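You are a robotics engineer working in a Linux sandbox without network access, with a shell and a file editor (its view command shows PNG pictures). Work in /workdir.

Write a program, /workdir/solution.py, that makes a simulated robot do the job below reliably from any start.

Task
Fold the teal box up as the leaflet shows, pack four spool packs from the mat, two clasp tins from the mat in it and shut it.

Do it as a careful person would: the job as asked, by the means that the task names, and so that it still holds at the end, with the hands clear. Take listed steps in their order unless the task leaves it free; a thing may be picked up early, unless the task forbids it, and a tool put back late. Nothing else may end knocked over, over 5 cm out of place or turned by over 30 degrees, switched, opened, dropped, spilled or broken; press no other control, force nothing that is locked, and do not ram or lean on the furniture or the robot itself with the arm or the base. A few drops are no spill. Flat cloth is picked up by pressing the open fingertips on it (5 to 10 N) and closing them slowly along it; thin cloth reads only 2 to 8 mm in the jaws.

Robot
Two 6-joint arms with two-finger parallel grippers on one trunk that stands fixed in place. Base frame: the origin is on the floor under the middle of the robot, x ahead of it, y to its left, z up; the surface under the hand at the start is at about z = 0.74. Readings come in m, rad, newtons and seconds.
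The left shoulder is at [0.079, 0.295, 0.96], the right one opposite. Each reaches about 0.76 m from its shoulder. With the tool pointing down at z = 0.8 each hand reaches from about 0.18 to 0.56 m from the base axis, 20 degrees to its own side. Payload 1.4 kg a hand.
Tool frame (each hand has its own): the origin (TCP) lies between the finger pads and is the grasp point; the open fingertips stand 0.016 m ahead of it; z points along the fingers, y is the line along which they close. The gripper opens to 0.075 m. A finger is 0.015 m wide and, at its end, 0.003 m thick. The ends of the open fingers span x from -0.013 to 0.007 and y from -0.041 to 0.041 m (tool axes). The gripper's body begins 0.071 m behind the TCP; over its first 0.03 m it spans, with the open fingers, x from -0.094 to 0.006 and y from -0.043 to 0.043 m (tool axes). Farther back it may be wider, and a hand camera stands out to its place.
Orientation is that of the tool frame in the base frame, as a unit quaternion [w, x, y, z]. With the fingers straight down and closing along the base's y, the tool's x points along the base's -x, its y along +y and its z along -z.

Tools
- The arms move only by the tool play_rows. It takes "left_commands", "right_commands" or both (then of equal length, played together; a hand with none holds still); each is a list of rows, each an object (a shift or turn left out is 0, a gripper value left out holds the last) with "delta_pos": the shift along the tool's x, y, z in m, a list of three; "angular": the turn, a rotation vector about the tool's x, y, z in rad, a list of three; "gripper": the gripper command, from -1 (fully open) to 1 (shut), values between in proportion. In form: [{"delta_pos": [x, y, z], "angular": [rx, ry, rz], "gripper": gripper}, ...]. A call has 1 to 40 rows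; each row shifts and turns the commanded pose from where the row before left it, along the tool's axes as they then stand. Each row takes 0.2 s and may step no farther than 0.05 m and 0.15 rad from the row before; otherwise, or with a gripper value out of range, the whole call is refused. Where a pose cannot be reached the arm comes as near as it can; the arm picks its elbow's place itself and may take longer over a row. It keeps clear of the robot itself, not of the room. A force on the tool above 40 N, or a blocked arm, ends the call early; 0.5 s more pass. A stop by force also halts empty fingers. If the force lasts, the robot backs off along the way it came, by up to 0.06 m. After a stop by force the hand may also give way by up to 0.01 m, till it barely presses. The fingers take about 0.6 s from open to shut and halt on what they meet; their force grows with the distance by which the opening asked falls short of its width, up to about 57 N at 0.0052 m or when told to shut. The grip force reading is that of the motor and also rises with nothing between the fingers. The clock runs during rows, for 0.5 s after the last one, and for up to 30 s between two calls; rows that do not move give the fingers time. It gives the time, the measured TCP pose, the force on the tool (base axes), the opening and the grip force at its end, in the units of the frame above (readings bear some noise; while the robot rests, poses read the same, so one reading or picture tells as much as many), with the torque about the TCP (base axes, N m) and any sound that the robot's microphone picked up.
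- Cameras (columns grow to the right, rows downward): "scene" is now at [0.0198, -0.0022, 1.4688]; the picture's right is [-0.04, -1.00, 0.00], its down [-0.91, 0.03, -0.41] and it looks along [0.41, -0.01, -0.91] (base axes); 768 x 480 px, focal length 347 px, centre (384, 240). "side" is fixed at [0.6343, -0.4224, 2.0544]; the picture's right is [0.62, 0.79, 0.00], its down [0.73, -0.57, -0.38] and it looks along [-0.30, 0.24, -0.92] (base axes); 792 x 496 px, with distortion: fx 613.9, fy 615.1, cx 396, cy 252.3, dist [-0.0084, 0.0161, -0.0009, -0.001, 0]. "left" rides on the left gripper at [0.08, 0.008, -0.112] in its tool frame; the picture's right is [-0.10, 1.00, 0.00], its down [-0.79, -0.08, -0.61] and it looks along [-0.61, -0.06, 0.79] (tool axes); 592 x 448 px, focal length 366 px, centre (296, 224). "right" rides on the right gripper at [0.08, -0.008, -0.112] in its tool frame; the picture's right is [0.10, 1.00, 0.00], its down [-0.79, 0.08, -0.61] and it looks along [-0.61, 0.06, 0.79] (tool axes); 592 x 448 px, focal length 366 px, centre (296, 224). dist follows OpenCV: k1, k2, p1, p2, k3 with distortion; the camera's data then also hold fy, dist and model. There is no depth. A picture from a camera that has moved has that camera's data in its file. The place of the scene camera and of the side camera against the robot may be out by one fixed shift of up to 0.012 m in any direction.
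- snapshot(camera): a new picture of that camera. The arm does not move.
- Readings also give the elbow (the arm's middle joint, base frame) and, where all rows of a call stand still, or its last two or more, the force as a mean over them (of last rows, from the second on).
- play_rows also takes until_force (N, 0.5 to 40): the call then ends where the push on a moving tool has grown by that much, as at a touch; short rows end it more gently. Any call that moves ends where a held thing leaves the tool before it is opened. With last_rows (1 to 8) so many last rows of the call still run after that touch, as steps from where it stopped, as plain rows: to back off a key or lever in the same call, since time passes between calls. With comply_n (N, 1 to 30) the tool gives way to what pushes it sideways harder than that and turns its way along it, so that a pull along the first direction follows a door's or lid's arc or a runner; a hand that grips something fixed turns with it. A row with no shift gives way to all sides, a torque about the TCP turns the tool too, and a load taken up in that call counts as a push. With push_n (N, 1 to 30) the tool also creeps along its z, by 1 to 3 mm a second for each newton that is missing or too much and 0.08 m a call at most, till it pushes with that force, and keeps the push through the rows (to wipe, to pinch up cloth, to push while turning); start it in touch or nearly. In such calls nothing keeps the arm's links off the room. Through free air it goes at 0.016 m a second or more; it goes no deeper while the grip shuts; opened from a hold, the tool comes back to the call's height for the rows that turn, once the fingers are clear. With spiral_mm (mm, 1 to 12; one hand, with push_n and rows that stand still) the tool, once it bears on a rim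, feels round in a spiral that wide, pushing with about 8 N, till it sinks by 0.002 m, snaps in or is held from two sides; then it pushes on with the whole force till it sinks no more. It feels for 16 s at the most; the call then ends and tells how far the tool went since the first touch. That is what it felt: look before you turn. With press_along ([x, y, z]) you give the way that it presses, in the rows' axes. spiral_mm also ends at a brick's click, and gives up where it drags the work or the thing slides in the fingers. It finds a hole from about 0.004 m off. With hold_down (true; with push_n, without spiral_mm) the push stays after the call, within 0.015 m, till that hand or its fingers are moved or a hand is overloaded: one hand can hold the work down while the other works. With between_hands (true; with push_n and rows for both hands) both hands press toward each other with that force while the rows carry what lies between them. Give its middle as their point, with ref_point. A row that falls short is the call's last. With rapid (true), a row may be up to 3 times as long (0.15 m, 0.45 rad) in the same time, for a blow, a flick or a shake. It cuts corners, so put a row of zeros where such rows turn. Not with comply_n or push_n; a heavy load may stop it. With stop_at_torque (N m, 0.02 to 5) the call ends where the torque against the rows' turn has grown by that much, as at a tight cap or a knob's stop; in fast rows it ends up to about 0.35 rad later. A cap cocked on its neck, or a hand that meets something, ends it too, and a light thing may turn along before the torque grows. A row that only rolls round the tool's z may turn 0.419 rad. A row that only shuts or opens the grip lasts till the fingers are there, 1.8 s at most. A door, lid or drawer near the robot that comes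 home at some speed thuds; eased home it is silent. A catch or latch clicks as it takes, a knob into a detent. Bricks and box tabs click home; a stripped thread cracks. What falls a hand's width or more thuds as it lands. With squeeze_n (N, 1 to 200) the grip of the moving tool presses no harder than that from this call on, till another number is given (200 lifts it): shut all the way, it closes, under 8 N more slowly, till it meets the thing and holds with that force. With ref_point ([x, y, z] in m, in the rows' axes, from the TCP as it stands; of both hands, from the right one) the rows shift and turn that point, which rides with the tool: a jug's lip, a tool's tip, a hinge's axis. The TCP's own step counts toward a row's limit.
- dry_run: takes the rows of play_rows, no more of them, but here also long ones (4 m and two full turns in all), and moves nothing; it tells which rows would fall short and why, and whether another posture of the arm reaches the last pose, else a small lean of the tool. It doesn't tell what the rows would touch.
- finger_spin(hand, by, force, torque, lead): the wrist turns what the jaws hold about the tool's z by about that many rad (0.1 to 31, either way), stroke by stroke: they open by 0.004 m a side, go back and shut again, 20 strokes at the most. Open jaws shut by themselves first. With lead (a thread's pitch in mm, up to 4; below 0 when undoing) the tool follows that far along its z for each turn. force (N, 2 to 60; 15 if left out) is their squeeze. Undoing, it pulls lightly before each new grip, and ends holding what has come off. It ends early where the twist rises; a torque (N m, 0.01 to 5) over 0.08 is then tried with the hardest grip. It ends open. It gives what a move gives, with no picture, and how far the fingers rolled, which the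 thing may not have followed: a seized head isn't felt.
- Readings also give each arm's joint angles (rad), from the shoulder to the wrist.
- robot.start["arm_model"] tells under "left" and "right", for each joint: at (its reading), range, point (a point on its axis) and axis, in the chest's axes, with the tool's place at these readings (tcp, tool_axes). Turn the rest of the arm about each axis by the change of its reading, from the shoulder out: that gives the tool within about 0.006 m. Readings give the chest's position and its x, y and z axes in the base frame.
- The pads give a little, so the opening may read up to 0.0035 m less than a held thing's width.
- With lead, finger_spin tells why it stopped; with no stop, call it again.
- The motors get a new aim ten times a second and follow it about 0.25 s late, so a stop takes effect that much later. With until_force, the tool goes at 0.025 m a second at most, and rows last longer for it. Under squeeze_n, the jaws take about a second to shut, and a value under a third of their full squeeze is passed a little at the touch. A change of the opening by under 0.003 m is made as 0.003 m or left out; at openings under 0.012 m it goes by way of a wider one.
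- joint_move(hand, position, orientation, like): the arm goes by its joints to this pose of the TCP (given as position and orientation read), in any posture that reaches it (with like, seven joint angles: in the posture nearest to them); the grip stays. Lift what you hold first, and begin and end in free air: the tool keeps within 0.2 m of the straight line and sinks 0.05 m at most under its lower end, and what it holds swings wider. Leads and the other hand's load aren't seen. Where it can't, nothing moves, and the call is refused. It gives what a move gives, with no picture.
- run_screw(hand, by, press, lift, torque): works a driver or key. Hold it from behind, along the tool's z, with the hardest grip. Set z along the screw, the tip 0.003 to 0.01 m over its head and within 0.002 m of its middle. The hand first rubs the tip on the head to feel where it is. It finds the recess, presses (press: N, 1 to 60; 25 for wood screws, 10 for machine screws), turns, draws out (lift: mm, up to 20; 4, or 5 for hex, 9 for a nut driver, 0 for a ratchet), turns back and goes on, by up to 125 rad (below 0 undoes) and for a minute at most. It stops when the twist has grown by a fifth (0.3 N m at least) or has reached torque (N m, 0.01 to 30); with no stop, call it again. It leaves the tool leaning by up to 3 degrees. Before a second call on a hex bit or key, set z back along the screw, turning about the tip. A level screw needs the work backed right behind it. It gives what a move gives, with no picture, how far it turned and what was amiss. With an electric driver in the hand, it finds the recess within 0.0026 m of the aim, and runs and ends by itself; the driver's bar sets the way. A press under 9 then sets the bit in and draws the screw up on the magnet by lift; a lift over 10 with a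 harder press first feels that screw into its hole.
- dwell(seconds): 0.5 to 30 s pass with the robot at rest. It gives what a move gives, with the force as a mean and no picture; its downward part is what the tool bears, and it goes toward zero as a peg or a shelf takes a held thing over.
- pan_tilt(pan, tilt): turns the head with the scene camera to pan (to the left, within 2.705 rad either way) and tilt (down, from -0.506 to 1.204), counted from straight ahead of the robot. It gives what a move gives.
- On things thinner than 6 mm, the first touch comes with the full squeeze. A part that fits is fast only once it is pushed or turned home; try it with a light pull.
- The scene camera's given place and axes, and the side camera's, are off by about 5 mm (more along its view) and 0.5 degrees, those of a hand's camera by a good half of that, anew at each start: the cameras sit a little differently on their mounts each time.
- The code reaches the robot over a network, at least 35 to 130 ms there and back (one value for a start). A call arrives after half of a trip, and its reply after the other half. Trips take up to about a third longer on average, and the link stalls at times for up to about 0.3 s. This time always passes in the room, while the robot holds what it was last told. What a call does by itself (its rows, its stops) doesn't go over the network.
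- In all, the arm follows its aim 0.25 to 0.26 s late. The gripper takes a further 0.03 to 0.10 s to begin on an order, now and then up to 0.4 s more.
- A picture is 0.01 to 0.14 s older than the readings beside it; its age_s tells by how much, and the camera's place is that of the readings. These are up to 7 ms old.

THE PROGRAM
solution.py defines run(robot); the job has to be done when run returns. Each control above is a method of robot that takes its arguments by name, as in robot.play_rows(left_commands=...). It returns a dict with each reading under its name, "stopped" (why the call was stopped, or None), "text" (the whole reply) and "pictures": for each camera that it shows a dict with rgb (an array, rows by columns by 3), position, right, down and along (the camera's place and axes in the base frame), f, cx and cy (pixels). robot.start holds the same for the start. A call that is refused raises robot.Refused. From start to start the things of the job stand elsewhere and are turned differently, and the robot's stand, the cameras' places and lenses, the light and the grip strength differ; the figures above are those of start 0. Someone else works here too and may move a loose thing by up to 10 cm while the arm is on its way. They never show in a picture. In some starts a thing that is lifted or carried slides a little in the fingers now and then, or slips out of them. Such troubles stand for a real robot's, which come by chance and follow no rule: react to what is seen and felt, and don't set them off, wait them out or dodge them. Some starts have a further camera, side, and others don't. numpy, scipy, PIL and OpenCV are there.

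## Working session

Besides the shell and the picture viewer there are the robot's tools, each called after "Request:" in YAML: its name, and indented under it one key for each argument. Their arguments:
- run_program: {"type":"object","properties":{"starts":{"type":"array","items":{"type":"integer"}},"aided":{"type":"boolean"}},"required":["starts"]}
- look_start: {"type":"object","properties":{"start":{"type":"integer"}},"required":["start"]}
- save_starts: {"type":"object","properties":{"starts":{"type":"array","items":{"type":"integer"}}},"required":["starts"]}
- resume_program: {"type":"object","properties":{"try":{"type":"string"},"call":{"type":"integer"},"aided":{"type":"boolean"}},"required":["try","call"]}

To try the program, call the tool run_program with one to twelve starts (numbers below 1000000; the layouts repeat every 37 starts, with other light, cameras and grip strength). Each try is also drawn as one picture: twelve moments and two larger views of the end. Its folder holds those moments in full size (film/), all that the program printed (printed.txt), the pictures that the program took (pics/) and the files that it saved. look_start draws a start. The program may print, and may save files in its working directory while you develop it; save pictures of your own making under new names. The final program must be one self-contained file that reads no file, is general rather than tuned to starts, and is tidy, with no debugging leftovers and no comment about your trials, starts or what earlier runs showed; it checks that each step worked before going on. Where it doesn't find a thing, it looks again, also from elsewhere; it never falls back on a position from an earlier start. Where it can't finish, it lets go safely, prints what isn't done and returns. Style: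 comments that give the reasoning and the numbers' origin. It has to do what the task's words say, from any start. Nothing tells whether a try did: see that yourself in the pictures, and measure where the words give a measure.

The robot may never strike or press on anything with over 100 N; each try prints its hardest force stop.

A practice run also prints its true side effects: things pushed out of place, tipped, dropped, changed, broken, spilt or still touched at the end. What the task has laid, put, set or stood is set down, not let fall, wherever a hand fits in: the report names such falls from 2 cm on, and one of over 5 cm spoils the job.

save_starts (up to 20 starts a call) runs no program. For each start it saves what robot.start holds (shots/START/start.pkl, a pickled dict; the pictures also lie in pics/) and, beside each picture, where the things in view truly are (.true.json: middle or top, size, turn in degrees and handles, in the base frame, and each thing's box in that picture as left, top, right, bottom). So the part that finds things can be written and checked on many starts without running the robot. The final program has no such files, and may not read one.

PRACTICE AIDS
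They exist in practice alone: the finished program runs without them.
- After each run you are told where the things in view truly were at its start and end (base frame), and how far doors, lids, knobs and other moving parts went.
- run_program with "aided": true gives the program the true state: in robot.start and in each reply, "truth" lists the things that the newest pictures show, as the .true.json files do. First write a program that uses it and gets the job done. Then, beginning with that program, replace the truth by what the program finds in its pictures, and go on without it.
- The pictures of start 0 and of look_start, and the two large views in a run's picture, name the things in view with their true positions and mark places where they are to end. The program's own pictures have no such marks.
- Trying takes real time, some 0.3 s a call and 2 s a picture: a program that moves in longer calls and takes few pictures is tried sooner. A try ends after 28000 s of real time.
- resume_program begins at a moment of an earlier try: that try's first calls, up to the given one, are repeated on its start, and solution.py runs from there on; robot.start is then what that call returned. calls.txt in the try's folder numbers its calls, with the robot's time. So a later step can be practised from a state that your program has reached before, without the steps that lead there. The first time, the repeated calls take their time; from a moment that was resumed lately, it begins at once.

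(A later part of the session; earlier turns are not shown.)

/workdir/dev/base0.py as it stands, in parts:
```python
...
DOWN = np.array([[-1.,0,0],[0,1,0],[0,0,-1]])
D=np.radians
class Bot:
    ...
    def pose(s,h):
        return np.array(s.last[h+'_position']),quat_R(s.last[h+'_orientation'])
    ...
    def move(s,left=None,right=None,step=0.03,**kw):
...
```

Request:
run_program:
  starts: [0]
  aided: true

```text
start 0: the program ran to its end; ended at 15 s after 14 calls; force stops 0; side effects: none; picture: runs/003_start0/film.png
truly, at the start (base frame, m): teal box middle [0.339, -0.163, 0.741], turned 158.0 degrees; spool pack middle [0.359, 0.207, 0.759], turned -101.0 degrees; teal box inside top [0.338, -0.165, 0.743], turned 158.0 degrees; spool pack middle [0.272, 0.22, 0.759], turned -95.0 degrees; spool pack middle [0.257, 0.127, 0.759], turned -104.0 degrees; spool pack middle [0.344, 0.114, 0.759], turned -93.0 degrees; clasp tin middle [0.431, 0.1, 0.756], turned -99.0 degrees; clasp tin middle [0.446, 0.193, 0.756], turned -99.0 degrees; teal box front wall middle [0.382, -0.059, 0.741], turned to -0.0 degrees (shut 90.0, open 0.0); teal box right side middle [0.225, -0.116, 0.741], turned to 0.0 degrees (shut 90.0, open 0.0); teal box right front ear middle [0.268, -0.013, 0.741], turned to -0.0 degrees (shut 90.0, open 0.0); teal box wall top middle [0.393, -0.031, 0.741], turned to -0.0 degrees (shut 90.0, open 0.0); teal box inner wall middle [0.404, -0.004, 0.741], turned to -0.0 degrees (shut 90.0, open 0.0); mat middle [0.352, 0.16, 0.742], turned -99.0 degrees; teal box back wall middle [0.296, -0.268, 0.741], turned to -0.0 degrees (shut 90.0, open 0.0); teal box right back ear middle [0.182, -0.221, 0.741], turned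 to 0.0 degrees (shut 90.0, open 0.0)
truly, at the end (base frame, m): teal box middle [0.339, -0.163, 0.741], turned 158.0 degrees; spool pack middle [0.359, 0.207, 0.759], turned -101.0 degrees; teal box inside top [0.338, -0.165, 0.743], turned 158.0 degrees; spool pack middle [0.272, 0.22, 0.759], turned -95.0 degrees; spool pack middle [0.257, 0.127, 0.759], turned -104.0 degrees; spool pack middle [0.344, 0.114, 0.759], turned -93.0 degrees; clasp tin middle [0.431, 0.1, 0.756], turned -99.0 degrees; clasp tin middle [0.446, 0.193, 0.756], turned -99.0 degrees; teal box front wall middle [0.382, -0.059, 0.741], turned to -0.0 degrees (shut 90.0, open 0.0); teal box wall top middle [0.393, -0.031, 0.741], turned to -0.0 degrees (shut 90.0, open 0.0); teal box left front ear middle [0.495, -0.106, 0.741], turned to -0.0 degrees (shut 90.0, open 0.0); teal box inner wall middle [0.404, -0.004, 0.741], turned to -0.0 degrees (shut 90.0, open 0.0); teal box left side middle [0.453, -0.21, 0.741], turned to 0.0 degrees (shut 90.0, open 0.0); teal box right front ear middle [0.268, -0.013, 0.741], turned to -0.0 degrees (shut 90.0, open 0.0); teal box right side middle [0.225, -0.116, 0.741], turned to 0.0 degrees (shut 90.0, open 0.0); teal box back wall middle [0.296, -0.268, 0.741], turned to -0.0 degrees (shut 90.0, open 0.0)
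truly, parts that move: teal box front wall turns from 90 (shut) to 0 (open) degrees: -0 at the start, -0 to -0 on the way, -0 at the end; teal box right side turns from 90 (shut) to 0 (open) degrees: 0 at the start, 0 to 0 on the way, 0 at the end; teal box right front ear turns from 90 (shut) to 0 (open) degrees: -0 at the start, -0 to -0 on the way, -0 at the end; teal box wall top turns from 90 (shut) to 0 (open) degrees: -0 at the start, -0 to -0 on the way, -0 at the end; teal box inner wall turns from 90 (shut) to 0 (open) degrees: -0 at the start, -0 to -0 on the way, -0 at the end; teal box back wall turns from 90 (shut) to 0 (open) degrees: -0 at the start, -0 to -0 on the way, -0 at the end; teal box right back ear turns from 90 (shut) to 0 (open) degrees: 0 at the start, 0 to 0 on the way, 0 at the end; teal box lid flap turns from 90 (shut) to 0 (open) degrees: 0 at the start, 0 to 0 on the way, 0 at the end
62, 0.3938, 0.9926]
left_orientation: [-0.001, -0.004, 1.0, 0.009]
left_wrist_force: [-1.4, -1.8, -3.4]
left_wrist_torque: [0.12, -0.1, 0.1]
left_finger_gap: 0.075
left_gripper_force: 0.1
left_joint angles: [-0.304, 0.122, 0.0, 1.646, 1.37, 1.588, -0.297]
left_elbow: [0.11, 0.316, 1.2219]
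right_position: [0.4077, -0.1162, 0.8759]
right_orientation: [0.246, -0.052, 0.968, -0.003]
right_wrist_force: [6.2, 5.4, -0.5]
right_wrist_torque: [-0.11, 0.08, -0.15]
right_finger_gap: 0.075
right_gripper_force: 0.1
right_joint angles: [0.543, 0.293, 0.0, 1.937, 0.468, 1.803, 0.382]
right_elbow: [0.1429, -0.2498, 1.213]
right joints allow a turn about the tool's z of: [1.745, -2.443]
chest position: [0.0, 0.0001, 0.9599]
chest axes: [[1.0, 0.0, 0.0], [0.0, 1.0, 0.0], [0.0, 0.0, 1.0]]
head pan, tilt: [-0.298, 0.951]
clock: 13.3
left_position: [0.3062, 0.3939, 0.9927]
left_orientation: [-0.001, -0.004, 1.0, 0.009]
left_wrist_force: [-1.8, -1.7, -2.9]
left_wrist_torque: [0.16, -0.09, 0.12]
left_finger_gap: 0.075
left_gripper_force: 0.0
left_joint angles: [-0.304, 0.122, 0.0, 1.646, 1.37, 1.588, -0.297]
left_elbow: [0.11, 0.316, 1.2219]
right_position: [0.3884, -0.0201, 0.8037]
right_orientation: [0.242, -0.079, 0.967, 0.015]
right_wrist_force: [-4.8, -5.2, 1.0]
right_wrist_torque: [-0.07, 0.17, 0.17]
right_finger_gap: 0.075
right_gripper_force: 0.1
right_joint angles: [0.761, 0.569, 0.0, 1.847, 0.316, 1.847, 0.539]
right_elbow: [0.177, -0.1879, 1.183]
right joints allow a turn about the tool's z of: [1.396, -2.618]
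chest position: [0.0, 0.0001, 0.9599]
chest axes: [[1.0, 0.0, 0.0], [0.0, 1.0, 0.0], [0.0, 0.0, 1.0]]
head pan, tilt: [-0.298, 0.951]
clock: 14.8
left_position: [0.3063, 0.3939, 0.9928]
left_orientation: [0.0, -0.004, 1.0, 0.009]
left_wrist_force: [-0.4, -1.3, -3.0]
left_wrist_torque: [0.11, -0.07, 0.12]
left_finger_gap: 0.075
left_gripper_force: 0.0
left_joint angles: [-0.304, 0.122, 0.0, 1.646, 1.37, 1.588, -0.297]
left_elbow: [0.11, 0.316, 1.2219]
right_position: [0.4072, -0.1161, 0.7943]
right_orientation: [0.244, -0.052, 0.968, -0.004]
right_wrist_force: [6.1, 4.5, -4.1]
right_wrist_torque: [-0.1, 0.08, -0.15]
right_finger_gap: 0.075
right_gripper_force: 0.1
right_joint angles: [0.545, 0.466, 0.0, 2.072, 0.164, 1.803, 0.384]
right_elbow: [0.178, -0.2281, 1.196]
right joints allow a turn about the tool's z of: [1.745, -2.443]
chest position: [0.0, 0.0001, 0.9599]
chest axes: [[1.0, 0.0, 0.0], [0.0, 1.0, 0.0], [0.0, 0.0, 1.0]]
head pan, tilt: [-0.298, 0.951]
```

```bash
cd /workdir; ls runs/003_start0 runs/003_start0/*/; head -c 5000 runs/003_start0/printed.txt | tail -c 2500; cat runs/003_start0/calls.txt | cut -c1-200; head -1 runs/003_start0/printed.txt
```

```text
runs/003_start0:
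calls.txt
film
film.png
pics
printed.txt
solution.py

runs/003_start0/film/:
00_0s.png
01_0s.png
02_5s.png
03_5s.png
04_5s.png
05_10s.png
06_10s.png
07_15s.png
08_15s.png
09_15s.png
10_15s.png
11_15s.png

runs/003_start0/pics/:
000_left.json
000_left.png
000_right.json
000_right.png
000_scene.json
000_scene.png
000_side.json
000_side.png
003_scene.json
003_scene.png
004_side.json
004_side.png
006_right.json
006_right.png
009_right.json
009_right.png
011_right.json
011_right.png
013_right.json
013_right.png
015_right.json
015_right.png
41]], 'moves': 'turns', 'axis': [0.92, -0.38, 0.0], 'pivot': [0.395, -0.028, 0.741], 'now': -0.0, 'shut_open': [90.0, 0.0]}, {'name': 'mat', 'centre': [0.352, 0.16, 0.742], 'size': [0.176, 0.27, 0.005], 'yaw': -99.0, 'tilt': 0, 'foot_top_z': [0.74, 0.745]}, {'name': 'teal box back wall', 'centre': [0.296, -0.268, 0.741], 'moves': 'turns', 'axis': [-0.92, 0.38, 0.0], 'pivot': [0.306, -0.244, 0.741], 'now': -0.0, 'shut_open': [90.0, 0.0]}, {'name': 'teal box right back ear', 'centre': [0.182, -0.221, 0.741], 'handles': [[0.177, -0.243, 0.741]], 'moves': 'turns', 'axis': [-0.92, 0.38, 0.0], 'pivot': [0.193, -0.193, 0.741], 'now': 0.0, 'shut_open': [90.0, 0.0]}]
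clock: 3.2
left_position: [0.3055, 0.3929, 0.9909]
left_orientation: [-0.003, -0.006, 1.0, 0.009]
left_wrist_force: [-2.1, -2.5, -4.0]
left_wrist_torque: [0.11, -0.13, 0.09]
left_finger_gap: 0.075
left_gripper_force: 0.1
left_joint angles: [-0.302, 0.122, 0.0, 1.653, 1.367, 1.59, -0.29]
left_elbow: [0.1098, 0.315, 1.2218]
right_position: [0.2335, -0.4582, 1.0325]
right_orientation: [0.007, 0.371, 0.928, -0.014]
right_wrist_force: [-3.9, 4.9, -5.3]
right_wrist_torque: [-0.15, 0.01, -0.1]
right_finger_gap: 0.075
right_gripper_force: 0.1
right_joint angles: [-0.73, 0.024, 0.0, 1.588, 1.508, 1.593, 0.031]
right_elbow: [0.0798, -0.3179, 1.2239]
right hand out of reach, approached as far as the arm can: row 13 (row 13: joint 4 at its end (1 is at the shoulder); short by 0.008 m and 0.017 rad)
left joints allow a turn about the tool's z of: [1.745, -2.443]
right joints allow a turn about the tool's z of: [1.745, -1.745]
chest position: [0.0, 0.0001, 0.9599]
chest axes: [[1.0, 0.0, 0.0], [0.0, 1.0, 0.0], [0.0, 0.0, 1.0]]
head pan, tilt: [-0.035, 1.152]
dict_keys(['stopped', 'text', 'clock', 'left_position', 'left_orientation', 'left_wrist_force', 'left_wrist_torque', 'left_finger_gap', 'left_gripper_force', 'left_joint angles', 'left_elbow', 'right_position', 'right_orientation', 'right_wrist_force', 'right_wrist_torque', 'right_finger_gap', 'right_gripper_force', 'right_joint angles', 'right_elbow', 'right hand out of reach, approached as far as the arm can', "left joints allow a turn about the tool's z of", "right joints allow a turn about the tool's z of", 'chest position', 'chest axes', 'head pan, tilt', 'truth', 'pictures']) dict_keys([])
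clock: 4.5
left_position: [0.3058, 0.3934, 0.9922]
left_orientation: [-0.002, -0.002, 1.0, 0.009]
left_wrist_force: [-1.8, -2.4, -3.4]
left_wrist_torque: [0.14, -0.11, 01 3.2 s play_rows
2 4.5 s pan_tilt
3 4.7 s snapshot
4 4.8 s snapshot
5 8.5 s play_rows
6 8.7 s snapshot
7 9.9 s play_rows
8 10.0 s snapshot
9 11.5 s play_rows
10 11.6 s snapshot
11 13.3 s play_rows
12 13.4 s snapshot
13 14.8 s play_rows
14 14.9 s snapshot
/workdir/runs/003_start0 3.13.15 (main, Aug  5 2026, 12:25:43) [GCC 15.3.0] ['Refused', '__class__', '__delattr__', '__dict__', '__dir__', '__doc__', '__eq__', '__firstlineno__', '__format__', '__ge__', '__getattr__', '__getattribute__', '__getstate__', '__gt__', '__hash__', '__init__', '__init_subclass__', '__le__', '__lt__', '__module__', '__ne__', '__new__', '__reduce__', '__reduce_ex__', '__repr__', '__setattr__', '__sizeof__', '__static_attributes__', '__str__', '__subclasshook__', '__weakref__', '_answer', '_n', 'start']
```

View /workdir/runs/003_start0/film.png

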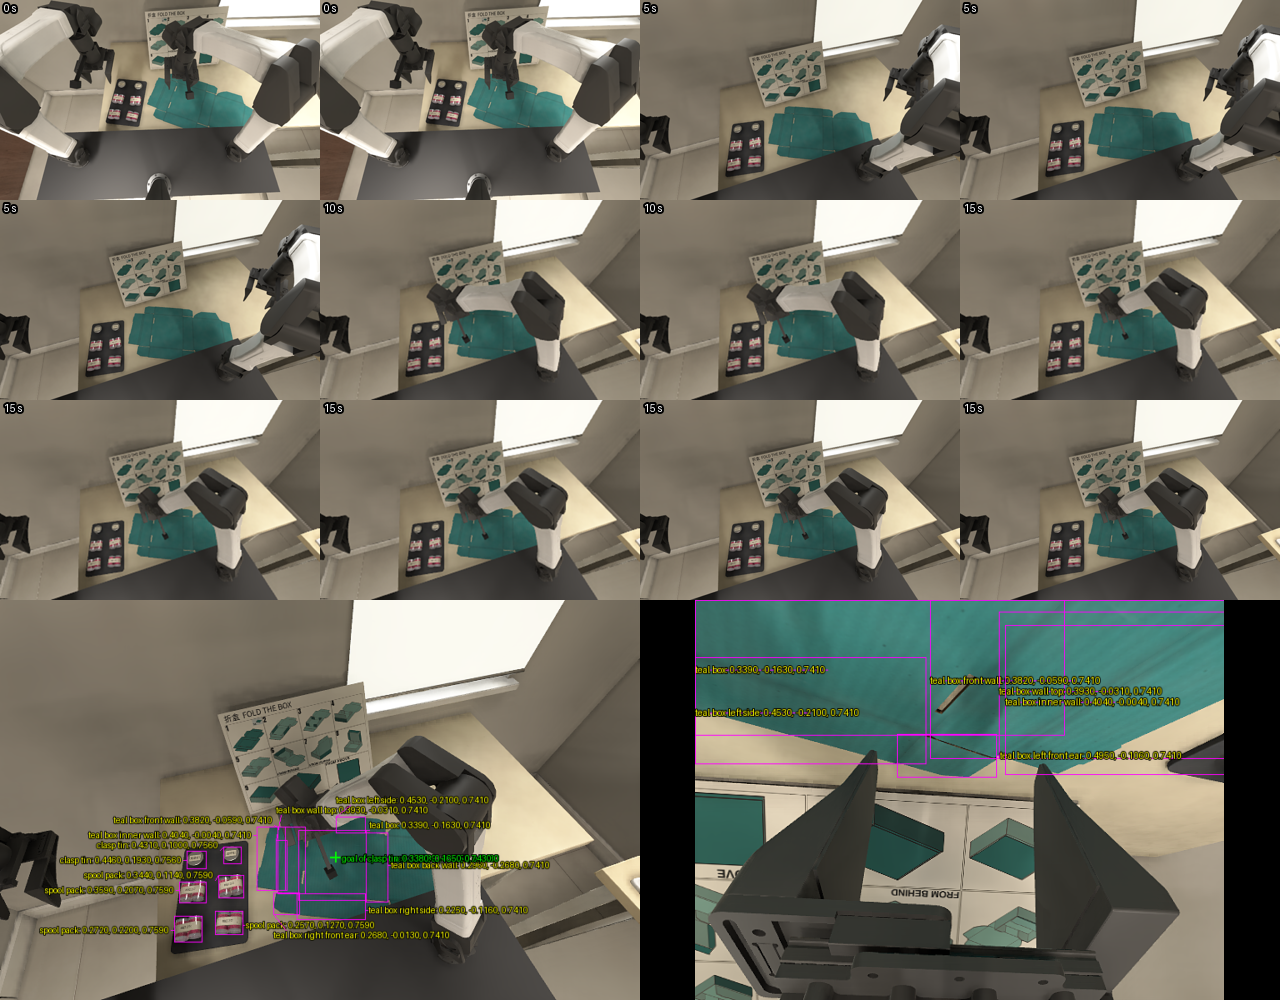

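```bash
cd /workdir; python3 - <<'E'
from PIL import Image
a=Image.open('runs/003_start0/pics/003_scene.png').crop((240,80,600,420)).resize((1080,1020),Image.LANCZOS)
b=Image.open('runs/003_start0/pics/004_side.png').crop((230,190,650,496)).resize((1260,918),Image.LANCZOS)
a.save('view/a.png'); b.save('view/b.png')
E
```

```text
(no output)
```

View /workdir/view/a.png

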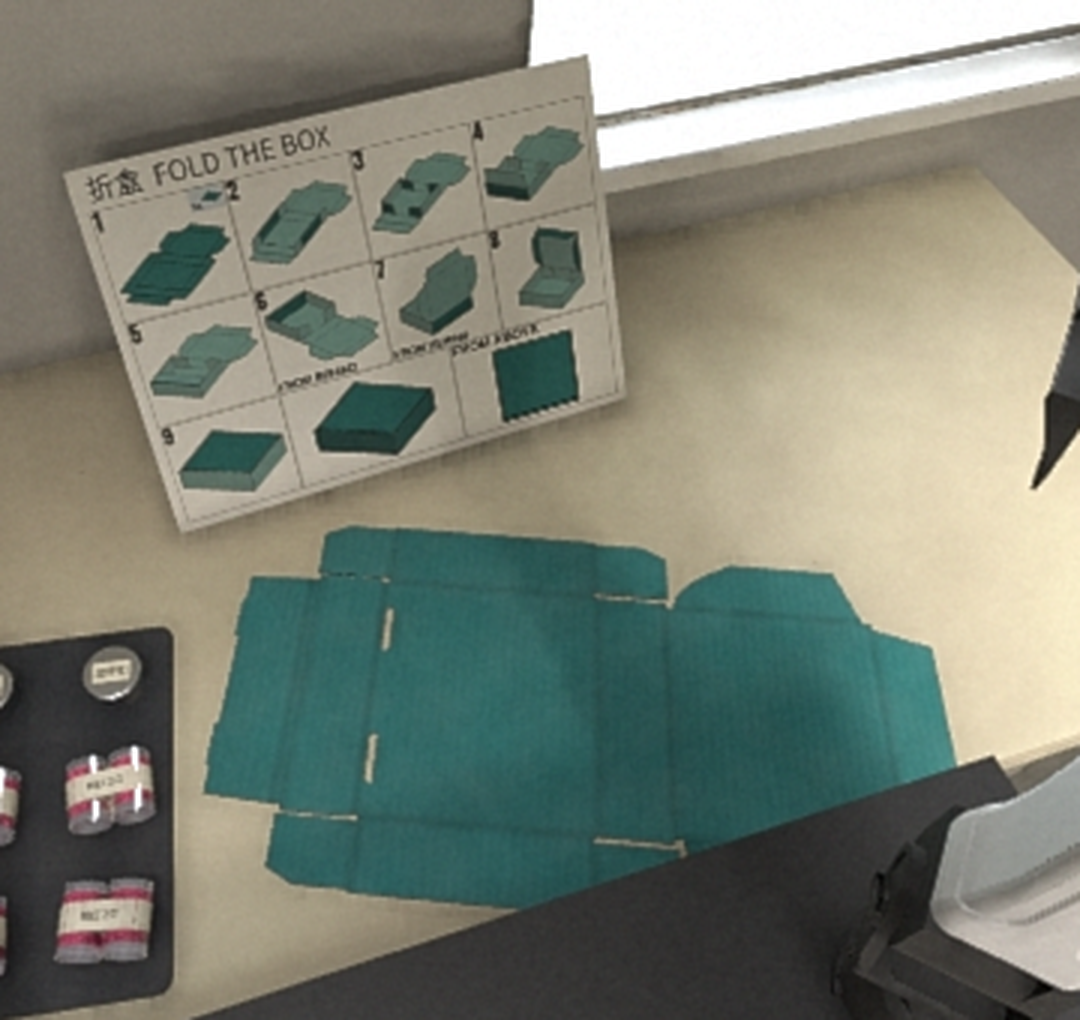

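View /workdir/view/b.png

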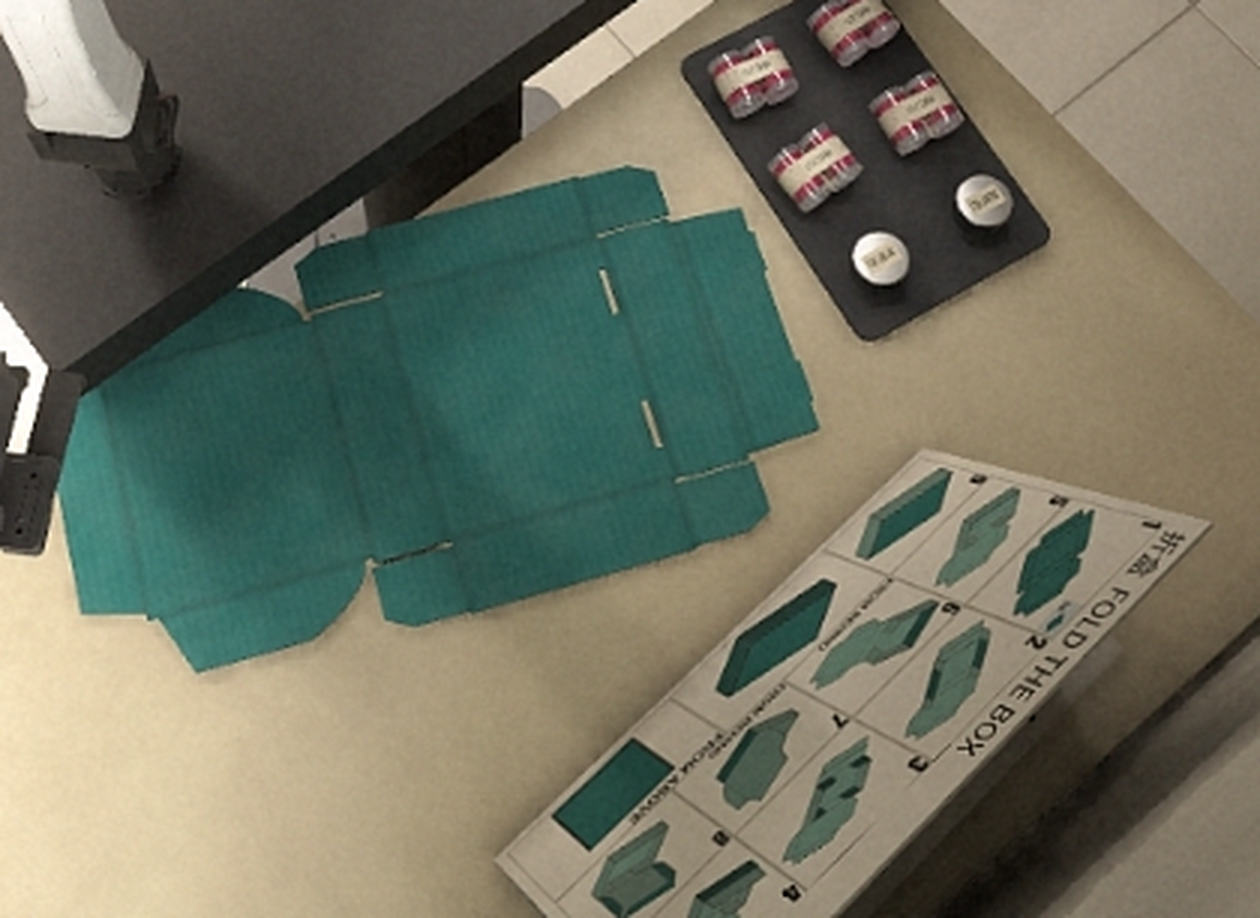

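```bash
cd /workdir; cat > dev/kin.py <<'E'
import numpy as np, pickle
from scipy.spatial.transform import Rotation as Rot
def rot(axis,a):
    axis=np.array(axis,float); return Rot.from_rotvec(axis/np.linalg.norm(axis)*a).as_matrix()
st=pickle.load(open('/workdir/shots/0/start.pkl','rb'))
AM=st['arm_model']; CH=np.array(st['chest position'])
def fk(h,q,AM=AM):
    m=AM[h]; R=np.eye(3); t=np.zeros(3); pts=[]; axs=[]
    for i in range(7):
        if i==2: continue
        a=np.array(m['axis'][i]); p=np.array(m['point'][i])
        pts.append(R@p+t+CH); axs.append(R@a)
        Ri=rot(a,q[i]-m['at'][i]); t=t+R@(p-Ri@p); R=R@Ri
    return R@np.array(m['tcp'])+t+CH, R@np.array(m['tool_axes']).T, np.array(pts), np.array(axs)
if __name__=='__main__':
    np.set_printoptions(precision=4,suppress=True)
    for h in ('left','right'):
        p,R,P,A=fk(h,[0,0,0,np.pi/2,0,np.pi/2,0]); print(p);print(R);print(P);print(A)
    for s in (1,2,3):
        a=pickle.load(open(f'/workdir/shots/{s}/start.pkl','rb'))['arm_model']
        p,R,P,A=fk('right',[0,0,0,np.pi/2,0,np.pi/2,0],a); print(p,P[:,0],P[:,2])
    import json
    c=json.load(open('/workdir/runs/003_start0/pics/003_scene.json'))
    for u,v in ((300.7,256.7),(447,212.7)):
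        d=np.array(c['along'])+np.array(c['right'])*(u-c['cx'])/c['f']+np.array(c['down'])*(v-c['cy'])/c['f']
        print(np.array(c['position'])+d*(0.74-c['position'][2])/d[2])
E
python3 dev/kin.py
```

```text
[0.5653 0.3001 1.24  ]
[[ 0.      0.      1.    ]
 [-0.0001  1.     -0.0001]
 [-1.     -0.      0.0001]]
[[0.06   0.3001 0.919 ]
 [0.08   0.3001 0.9599]
 [0.08   0.3001 1.2239]
 [0.325  0.3001 1.2839]
 [0.3989 0.3001 1.3234]
 [0.4343 0.3001 1.2839]]
[[ 0.      0.     -1.    ]
 [-0.      1.      0.    ]
 [-0.      1.     -0.    ]
 [-0.      1.     -0.    ]
 [-0.0001 -0.0001  1.    ]
 [-1.      0.0001 -0.0001]]
[ 0.5653 -0.2999  1.2399]
[[-0.0001 -0.0001  1.    ]
 [-0.0001  1.      0.0001]
 [-1.     -0.     -0.    ]]
[[ 0.06   -0.2999  0.919 ]
 [ 0.08   -0.2999  0.9599]
 [ 0.08   -0.2998  1.2239]
 [ 0.325  -0.2999  1.2839]
 [ 0.399  -0.2999  1.3235]
 [ 0.4343 -0.2999  1.284 ]]
[[ 0.      0.      1.    ]
 [-0.0001  1.      0.    ]
 [-0.0001  1.      0.    ]
 [-0.0001  1.      0.    ]
 [-0.0001  0.     -0.9999]
 [ 1.      0.0001 -0.    ]]
[ 0.5654 -0.2999  1.2399] [0.06   0.08   0.08   0.3251 0.3991 0.4344] [0.919  0.9599 1.2239 1.2839 1.3234 1.2839]
[ 0.5653 -0.3     1.2398] [0.06   0.0799 0.08   0.325  0.399  0.4343] [0.919  0.9599 1.2239 1.2839 1.3234 1.2839]
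[ 0.5654 -0.2999  1.2398] [0.06   0.08   0.0801 0.325  0.3991 0.4344] [0.919  0.9599 1.2239 1.2839 1.3234 1.2838]
[0.5513 0.0383 0.74  ]
[ 0.5768 -0.3748  0.74  ]
```

```bash
cd /workdir; cat > dev/e1.py <<'E'
def run(robot):
    np.set_printoptions(precision=4,suppress=True)
    b=Bot(robot)
    def show(tag):
        p,R=b.pose('right'); pc,Rc=b.cmd['right']
        print(tag,p,'err',p-pc,np.degrees(Rot.from_matrix(R@Rc.T).as_rotvec()),b.last['right_wrist_force'],b.last['stopped'],[k for k in b.last if 'reach' in k])
    for i in range(3):
        b.move(right=b.cmd['right']); show('still')
    for i in range(6):
        b.move(right=(b.cmd['right'][0]+[0,0,0.003],DOWN)); show('up3')
    for i in range(6):
        b.move(right=(b.cmd['right'][0]+[0.003,0,0],DOWN)); show('x3')
    for i in range(6):
        b.move(right=(b.cmd['right'][0]+[0,-0.003,0],DOWN)); show('y3')
    for z in (0.98,0.90,0.82):
        for y in (-0.08,-0.17,-0.27):
            R=rot([0,1,0],D(-45))@DOWN
            x=0.50+(z-0.82)*0.4
            b.move(right=([x,y,z-0.03],R)); show('look')
            robot.snapshot(camera='right')
E
cat dev/base0.py dev/e1.py > solution.py
```

```text
(no output)
```

Request:
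run_program:
  starts: [0]

```text
start 0: the program ran to its end; ended at 34 s after 39 calls; force stops 0; side effects: none; picture: runs/004_start0/film.png
truly, at the start (base frame, m): teal box middle [0.339, -0.163, 0.741], turned 158.0 degrees; spool pack middle [0.359, 0.207, 0.759], turned -101.0 degrees; teal box inside top [0.338, -0.165, 0.743], turned 158.0 degrees; spool pack middle [0.272, 0.22, 0.759], turned -95.0 degrees; spool pack middle [0.257, 0.127, 0.759], turned -104.0 degrees; spool pack middle [0.344, 0.114, 0.759], turned -93.0 degrees; clasp tin middle [0.431, 0.1, 0.756], turned -99.0 degrees; clasp tin middle [0.446, 0.193, 0.756], turned -99.0 degrees; teal box front wall middle [0.382, -0.059, 0.741], turned to -0.0 degrees (shut 90.0, open 0.0); teal box right side middle [0.225, -0.116, 0.741], turned to 0.0 degrees (shut 90.0, open 0.0); teal box right front ear middle [0.268, -0.013, 0.741], turned to -0.0 degrees (shut 90.0, open 0.0); teal box wall top middle [0.393, -0.031, 0.741], turned to -0.0 degrees (shut 90.0, open 0.0); teal box inner wall middle [0.404, -0.004, 0.741], turned to -0.0 degrees (shut 90.0, open 0.0); mat middle [0.352, 0.16, 0.742], turned -99.0 degrees; teal box back wall middle [0.296, -0.268, 0.741], turned to -0.0 degrees (shut 90.0, open 0.0); teal box right back ear middle [0.182, -0.221, 0.741], turned to 0.0 degrees (shut 90.0, open 0.0)
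truly, at the end (base frame, m): teal box middle [0.339, -0.163, 0.741], turned 158.0 degrees; spool pack middle [0.359, 0.207, 0.759], turned -101.0 degrees; teal box inside top [0.338, -0.165, 0.743], turned 158.0 degrees; spool pack middle [0.272, 0.22, 0.759], turned -95.0 degrees; spool pack middle [0.257, 0.127, 0.759], turned -104.0 degrees; spool pack middle [0.344, 0.114, 0.759], turned -93.0 degrees; clasp tin middle [0.431, 0.1, 0.756], turned -99.0 degrees; clasp tin middle [0.446, 0.193, 0.756], turned -99.0 degrees; teal box left side middle [0.453, -0.21, 0.741], turned to 0.0 degrees (shut 90.0, open 0.0); teal box left back ear middle [0.41, -0.314, 0.741], turned to 0.0 degrees (shut 90.0, open 0.0); teal box left front ear middle [0.495, -0.106, 0.741], turned to -0.0 degrees (shut 90.0, open 0.0); leaflet middle [0.665, -0.17, 0.873], turned -86.0 degrees; teal box left lid wing middle [0.357, -0.414, 0.741], turned to 0.0 degrees (shut 90.0, open 0.0); teal box back wall middle [0.296, -0.268, 0.741], turned to -0.0 degrees (shut 90.0, open 0.0); teal box front wall middle [0.382, -0.059, 0.741], turned to -0.0 degrees (shut 90.0, open 0.0); mat middle [0.352, 0.16, 0.742], turned -99.0 degrees
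truly, parts that move: teal box front wall turns from 90 (shut) to 0 (open) degrees: -0 at the start, -0 to -0 on the way, -0 at the end; teal box right side turns from 90 (shut) to 0 (open) degrees: 0 at the start, 0 to 0 on the way, 0 at the end; teal box right front ear turns from 90 (shut) to 0 (open) degrees: -0 at the start, -0 to -0 on the way, -0 at the end; teal box wall top turns from 90 (shut) to 0 (open) degrees: -0 at the start, -0 to -0 on the way, -0 at the end; teal box inner wall turns from 90 (shut) to 0 (open) degrees: -0 at the start, -0 to -0 on the way, -0 at the end; teal box back wall turns from 90 (shut) to 0 (open) degrees: -0 at the start, -0 to -0 on the way, -0 at the end; teal box right back ear turns from 90 (shut) to 0 (open) degrees: 0 at the start, 0 to 0 on the way, 0 at the end; teal box left side turns from 90 (shut) to 0 (open) degrees: 0 at the start, 0 to 0 on the way, 0 at the end
-0.0037] [0.1146 0.1146 1.0313] [-4.3, -3.8, -3.7] None []
up3 [ 0.3149 -0.1058  0.9665] err [-0.0003  0.     -0.0033] [0.2292 0.     1.0313] [-5.6, -3.3, -3.2] None []
x3 [ 0.3172 -0.1053  0.9696] err [-0.001   0.0005 -0.0002] [ 0.4584 -0.3438  0.9167] [-6.1, -3.8, -3.4] None []
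x3 [ 0.3189 -0.1049  0.971 ] err [-0.0023  0.0009  0.0012] [ 0.5729 -0.6875  0.8021] [-8.5, -4.1, -3.5] None []
x3 [ 0.322  -0.1045  0.9717] err [-0.0022  0.0013  0.0019] [ 0.5729 -0.8021  0.5729] [-7.2, -4.1, -4.2] None []
x3 [ 0.3248 -0.1037  0.9718] err [-0.0024  0.0021  0.002 ] [ 0.5729 -0.8021  0.4584] [-7.6, -4.1, -2.9] None []
x3 [ 0.3276 -0.1041  0.9715] err [-0.0026  0.0017  0.0017] [ 0.5729 -0.8021  0.1146] [-8.6, -5.0, -3.0] None []
x3 [ 0.3304 -0.1043  0.9718] err [-0.0028  0.0015  0.002 ] [ 0.5729 -0.8021 -0.2292] [-8.1, -3.7, -4.0] None []
y3 [ 0.3321 -0.1065  0.9717] err [-0.0011  0.0023  0.0019] [ 0.5729 -0.8021 -0.6875] [-7.1, -3.3, -2.8] None []
y3 [ 0.3332 -0.1077  0.9716] err [0.     0.0041 0.0018] [ 0.5729 -0.8021 -0.6875] [-3.6, -1.3, -2.1] None []
y3 [ 0.3349 -0.1101  0.9715] err [0.0017 0.0047 0.0017] [ 0.5729 -0.8021 -0.5729] [-2.2, 0.2, -0.4] None []
y3 [ 0.3358 -0.1126  0.9714] err [0.0026 0.0052 0.0016] [ 0.5729 -0.9167 -0.5729] [1.0, 0.5, 1.2] None []
y3 [ 0.3376 -0.1149  0.9713] err [0.0044 0.0059 0.0015] [ 0.5729 -0.9167 -0.6875] [3.4, 2.9, 2.7] None []
y3 [ 0.3373 -0.118   0.9696] err [ 0.0041  0.0058 -0.0002] [ 0.4584 -0.4584 -0.6875] [4.3, 3.7, 2.6] None []
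look [ 0.548  -0.079   0.9473] err [-0.016   0.001  -0.0027] [0.5296 2.9085 0.2194] [-10.6, -5.1, -2.6] None []
look [ 0.5642 -0.1722  0.938 ] err [ 0.0002 -0.0022 -0.012 ] [-0.9738  1.8224 -2.1394] [9.0, 3.7, 2.0] None []
look [ 0.5624 -0.2729  0.9359] err [-0.0016 -0.0029 -0.0141] [-0.5251  2.2909 -2.3267] [10.5, 0.7, 1.2] None []
look [ 0.5213 -0.0823  0.868 ] err [-0.0107 -0.0023 -0.002 ] [-0.5774  2.0776  1.9925] [-8.2, -5.4, 0.3] None []
look [ 0.5297 -0.1745  0.859 ] err [-0.0023 -0.0045 -0.011 ] [-1.0362  1.929  -2.2899] [7.6, 3.3, -1.3] None []
look [ 0.5289 -0.2742  0.8587] err [-0.0031 -0.0042 -0.0113] [-0.481   2.1842 -2.4317] [8.8, 1.2, -2.0] None []
look [ 0.4924 -0.0831  0.7917] err [-0.0076 -0.0031  0.0017] [-0.322   1.5673  1.9751] [-5.3, -4.5, 2.3] None []
look [ 0.4943 -0.1763  0.7775] err [-0.0057 -0.0063 -0.0125] [-1.1853  2.0775 -2.2266] [6.8, 3.0, -4.2] None []
look [ 0.4947 -0.2743  0.7784] err [-0.0053 -0.0043 -0.0116] [-0.5871  2.2909 -2.4764] [7.6, 1.5, -3.3] None []
```

```bash
cd /workdir; head -10 runs/004_start0/printed.txt; python3 - <<'E'
from PIL import Image
import glob
fs=sorted(glob.glob('runs/004_start0/pics/*_right.png'))[1:]
W=Image.new('RGB',(592*3,448*3))
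for i,f in enumerate(fs): W.paste(Image.open(f).rotate(180),((i%3)*592,(i//3)*448))
W.save('view/a.png')
E
```

```text
still [ 0.3152 -0.1056  0.9518] err [0.     0.0002 0.    ] [0. 0. 0.] [-0.8, 0.0, 0.4] None []
still [ 0.3152 -0.1056  0.9518] err [0.     0.0002 0.    ] [0. 0. 0.] [0.1, 0.6, -0.4] None []
still [ 0.3152 -0.1056  0.9518] err [0.     0.0002 0.    ] [0. 0. 0.] [-0.5, 0.8, -0.9] None []
up3 [ 0.3142 -0.1062  0.9525] err [-0.001  -0.0004 -0.0023] [ 0.2292 -0.1146  1.1459] [-5.5, -3.4, -3.9] None []
up3 [ 0.3139 -0.1066  0.9544] err [-0.0013 -0.0008 -0.0034] [0.1146 0.1146 1.0313] [-5.0, -2.9, -2.9] None []
up3 [ 0.3144 -0.1063  0.9575] err [-0.0008 -0.0005 -0.0033] [0.2292 0.     1.1459] [-4.4, -2.9, -4.1] None []
up3 [ 0.3147 -0.1063  0.9604] err [-0.0005 -0.0005 -0.0034] [0.2292 0.     1.0313] [-4.4, -3.0, -3.9] None []
up3 [ 0.3145 -0.1064  0.9631] err [-0.0007 -0.0006 -0.0037] [0.1146 0.1146 1.0313] [-4.3, -3.8, -3.7] None []
up3 [ 0.3149 -0.1058  0.9665] err [-0.0003  0.     -0.0033] [0.2292 0.     1.0313] [-5.6, -3.3, -3.2] None []
x3 [ 0.3172 -0.1053  0.9696] err [-0.001   0.0005 -0.0002] [ 0.4584 -0.3438  0.9167] [-6.1, -3.8, -3.4] None []
```

View /workdir/view/a.png

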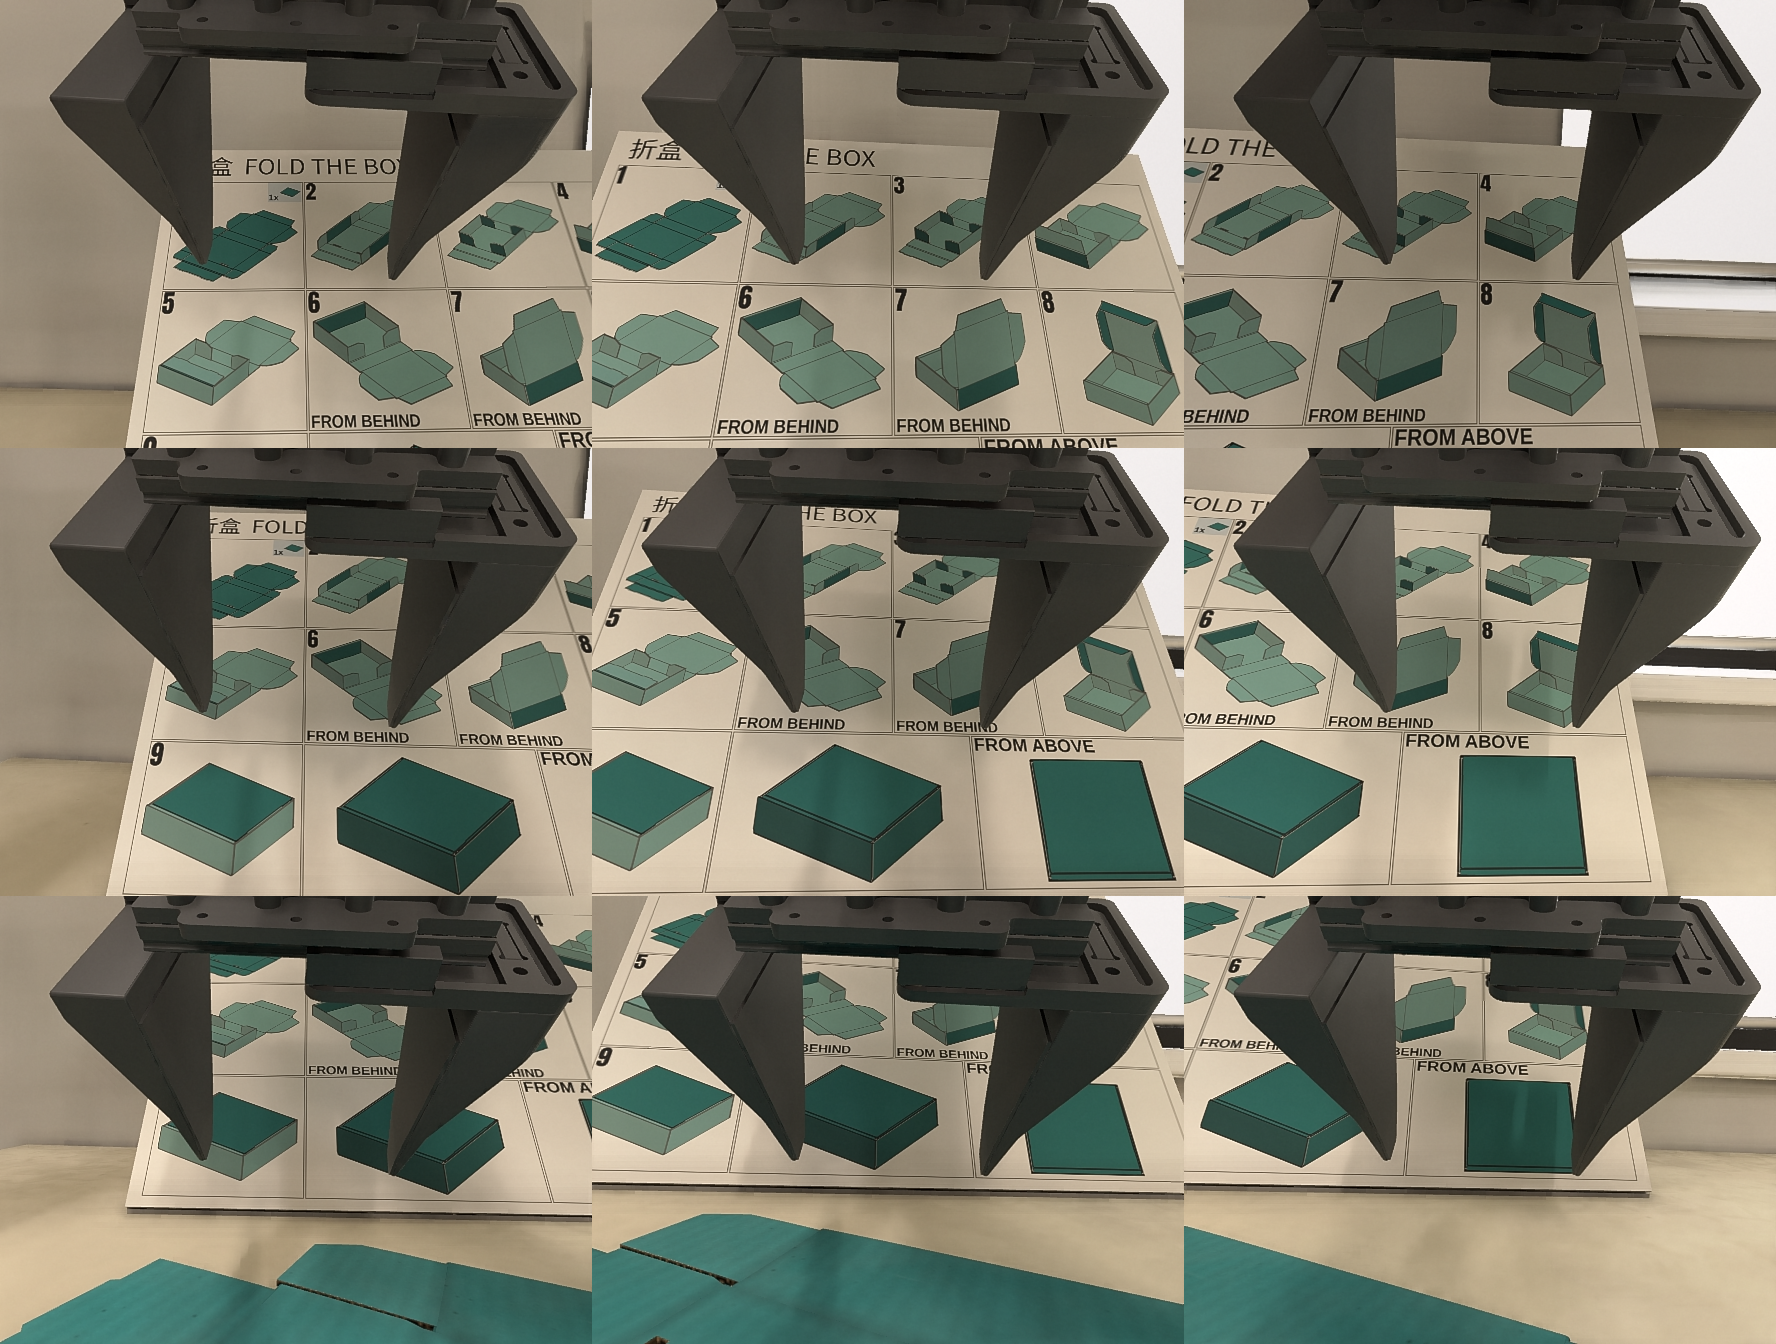

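```bash
cd /workdir; python3 - <<'E'
from PIL import Image
im=Image.open('view/a.png')
cr=[(1195,175,1345,280),(885,185,1015,280),(1475,185,1600,280),(150,305,310,415),(730,290,890,405),(1325,290,1465,405),(1495,290,1620,420),(135,755,305,885),(325,750,530,900)]
W=Image.new('RGB',(560*3,420*3))
for i,c in enumerate(cr): W.paste(im.crop(c).resize((560,420),Image.LANCZOS),((i%3)*560,(i//3)*420))
W.save('view/b.png')
E
```

```text
(no output)
```

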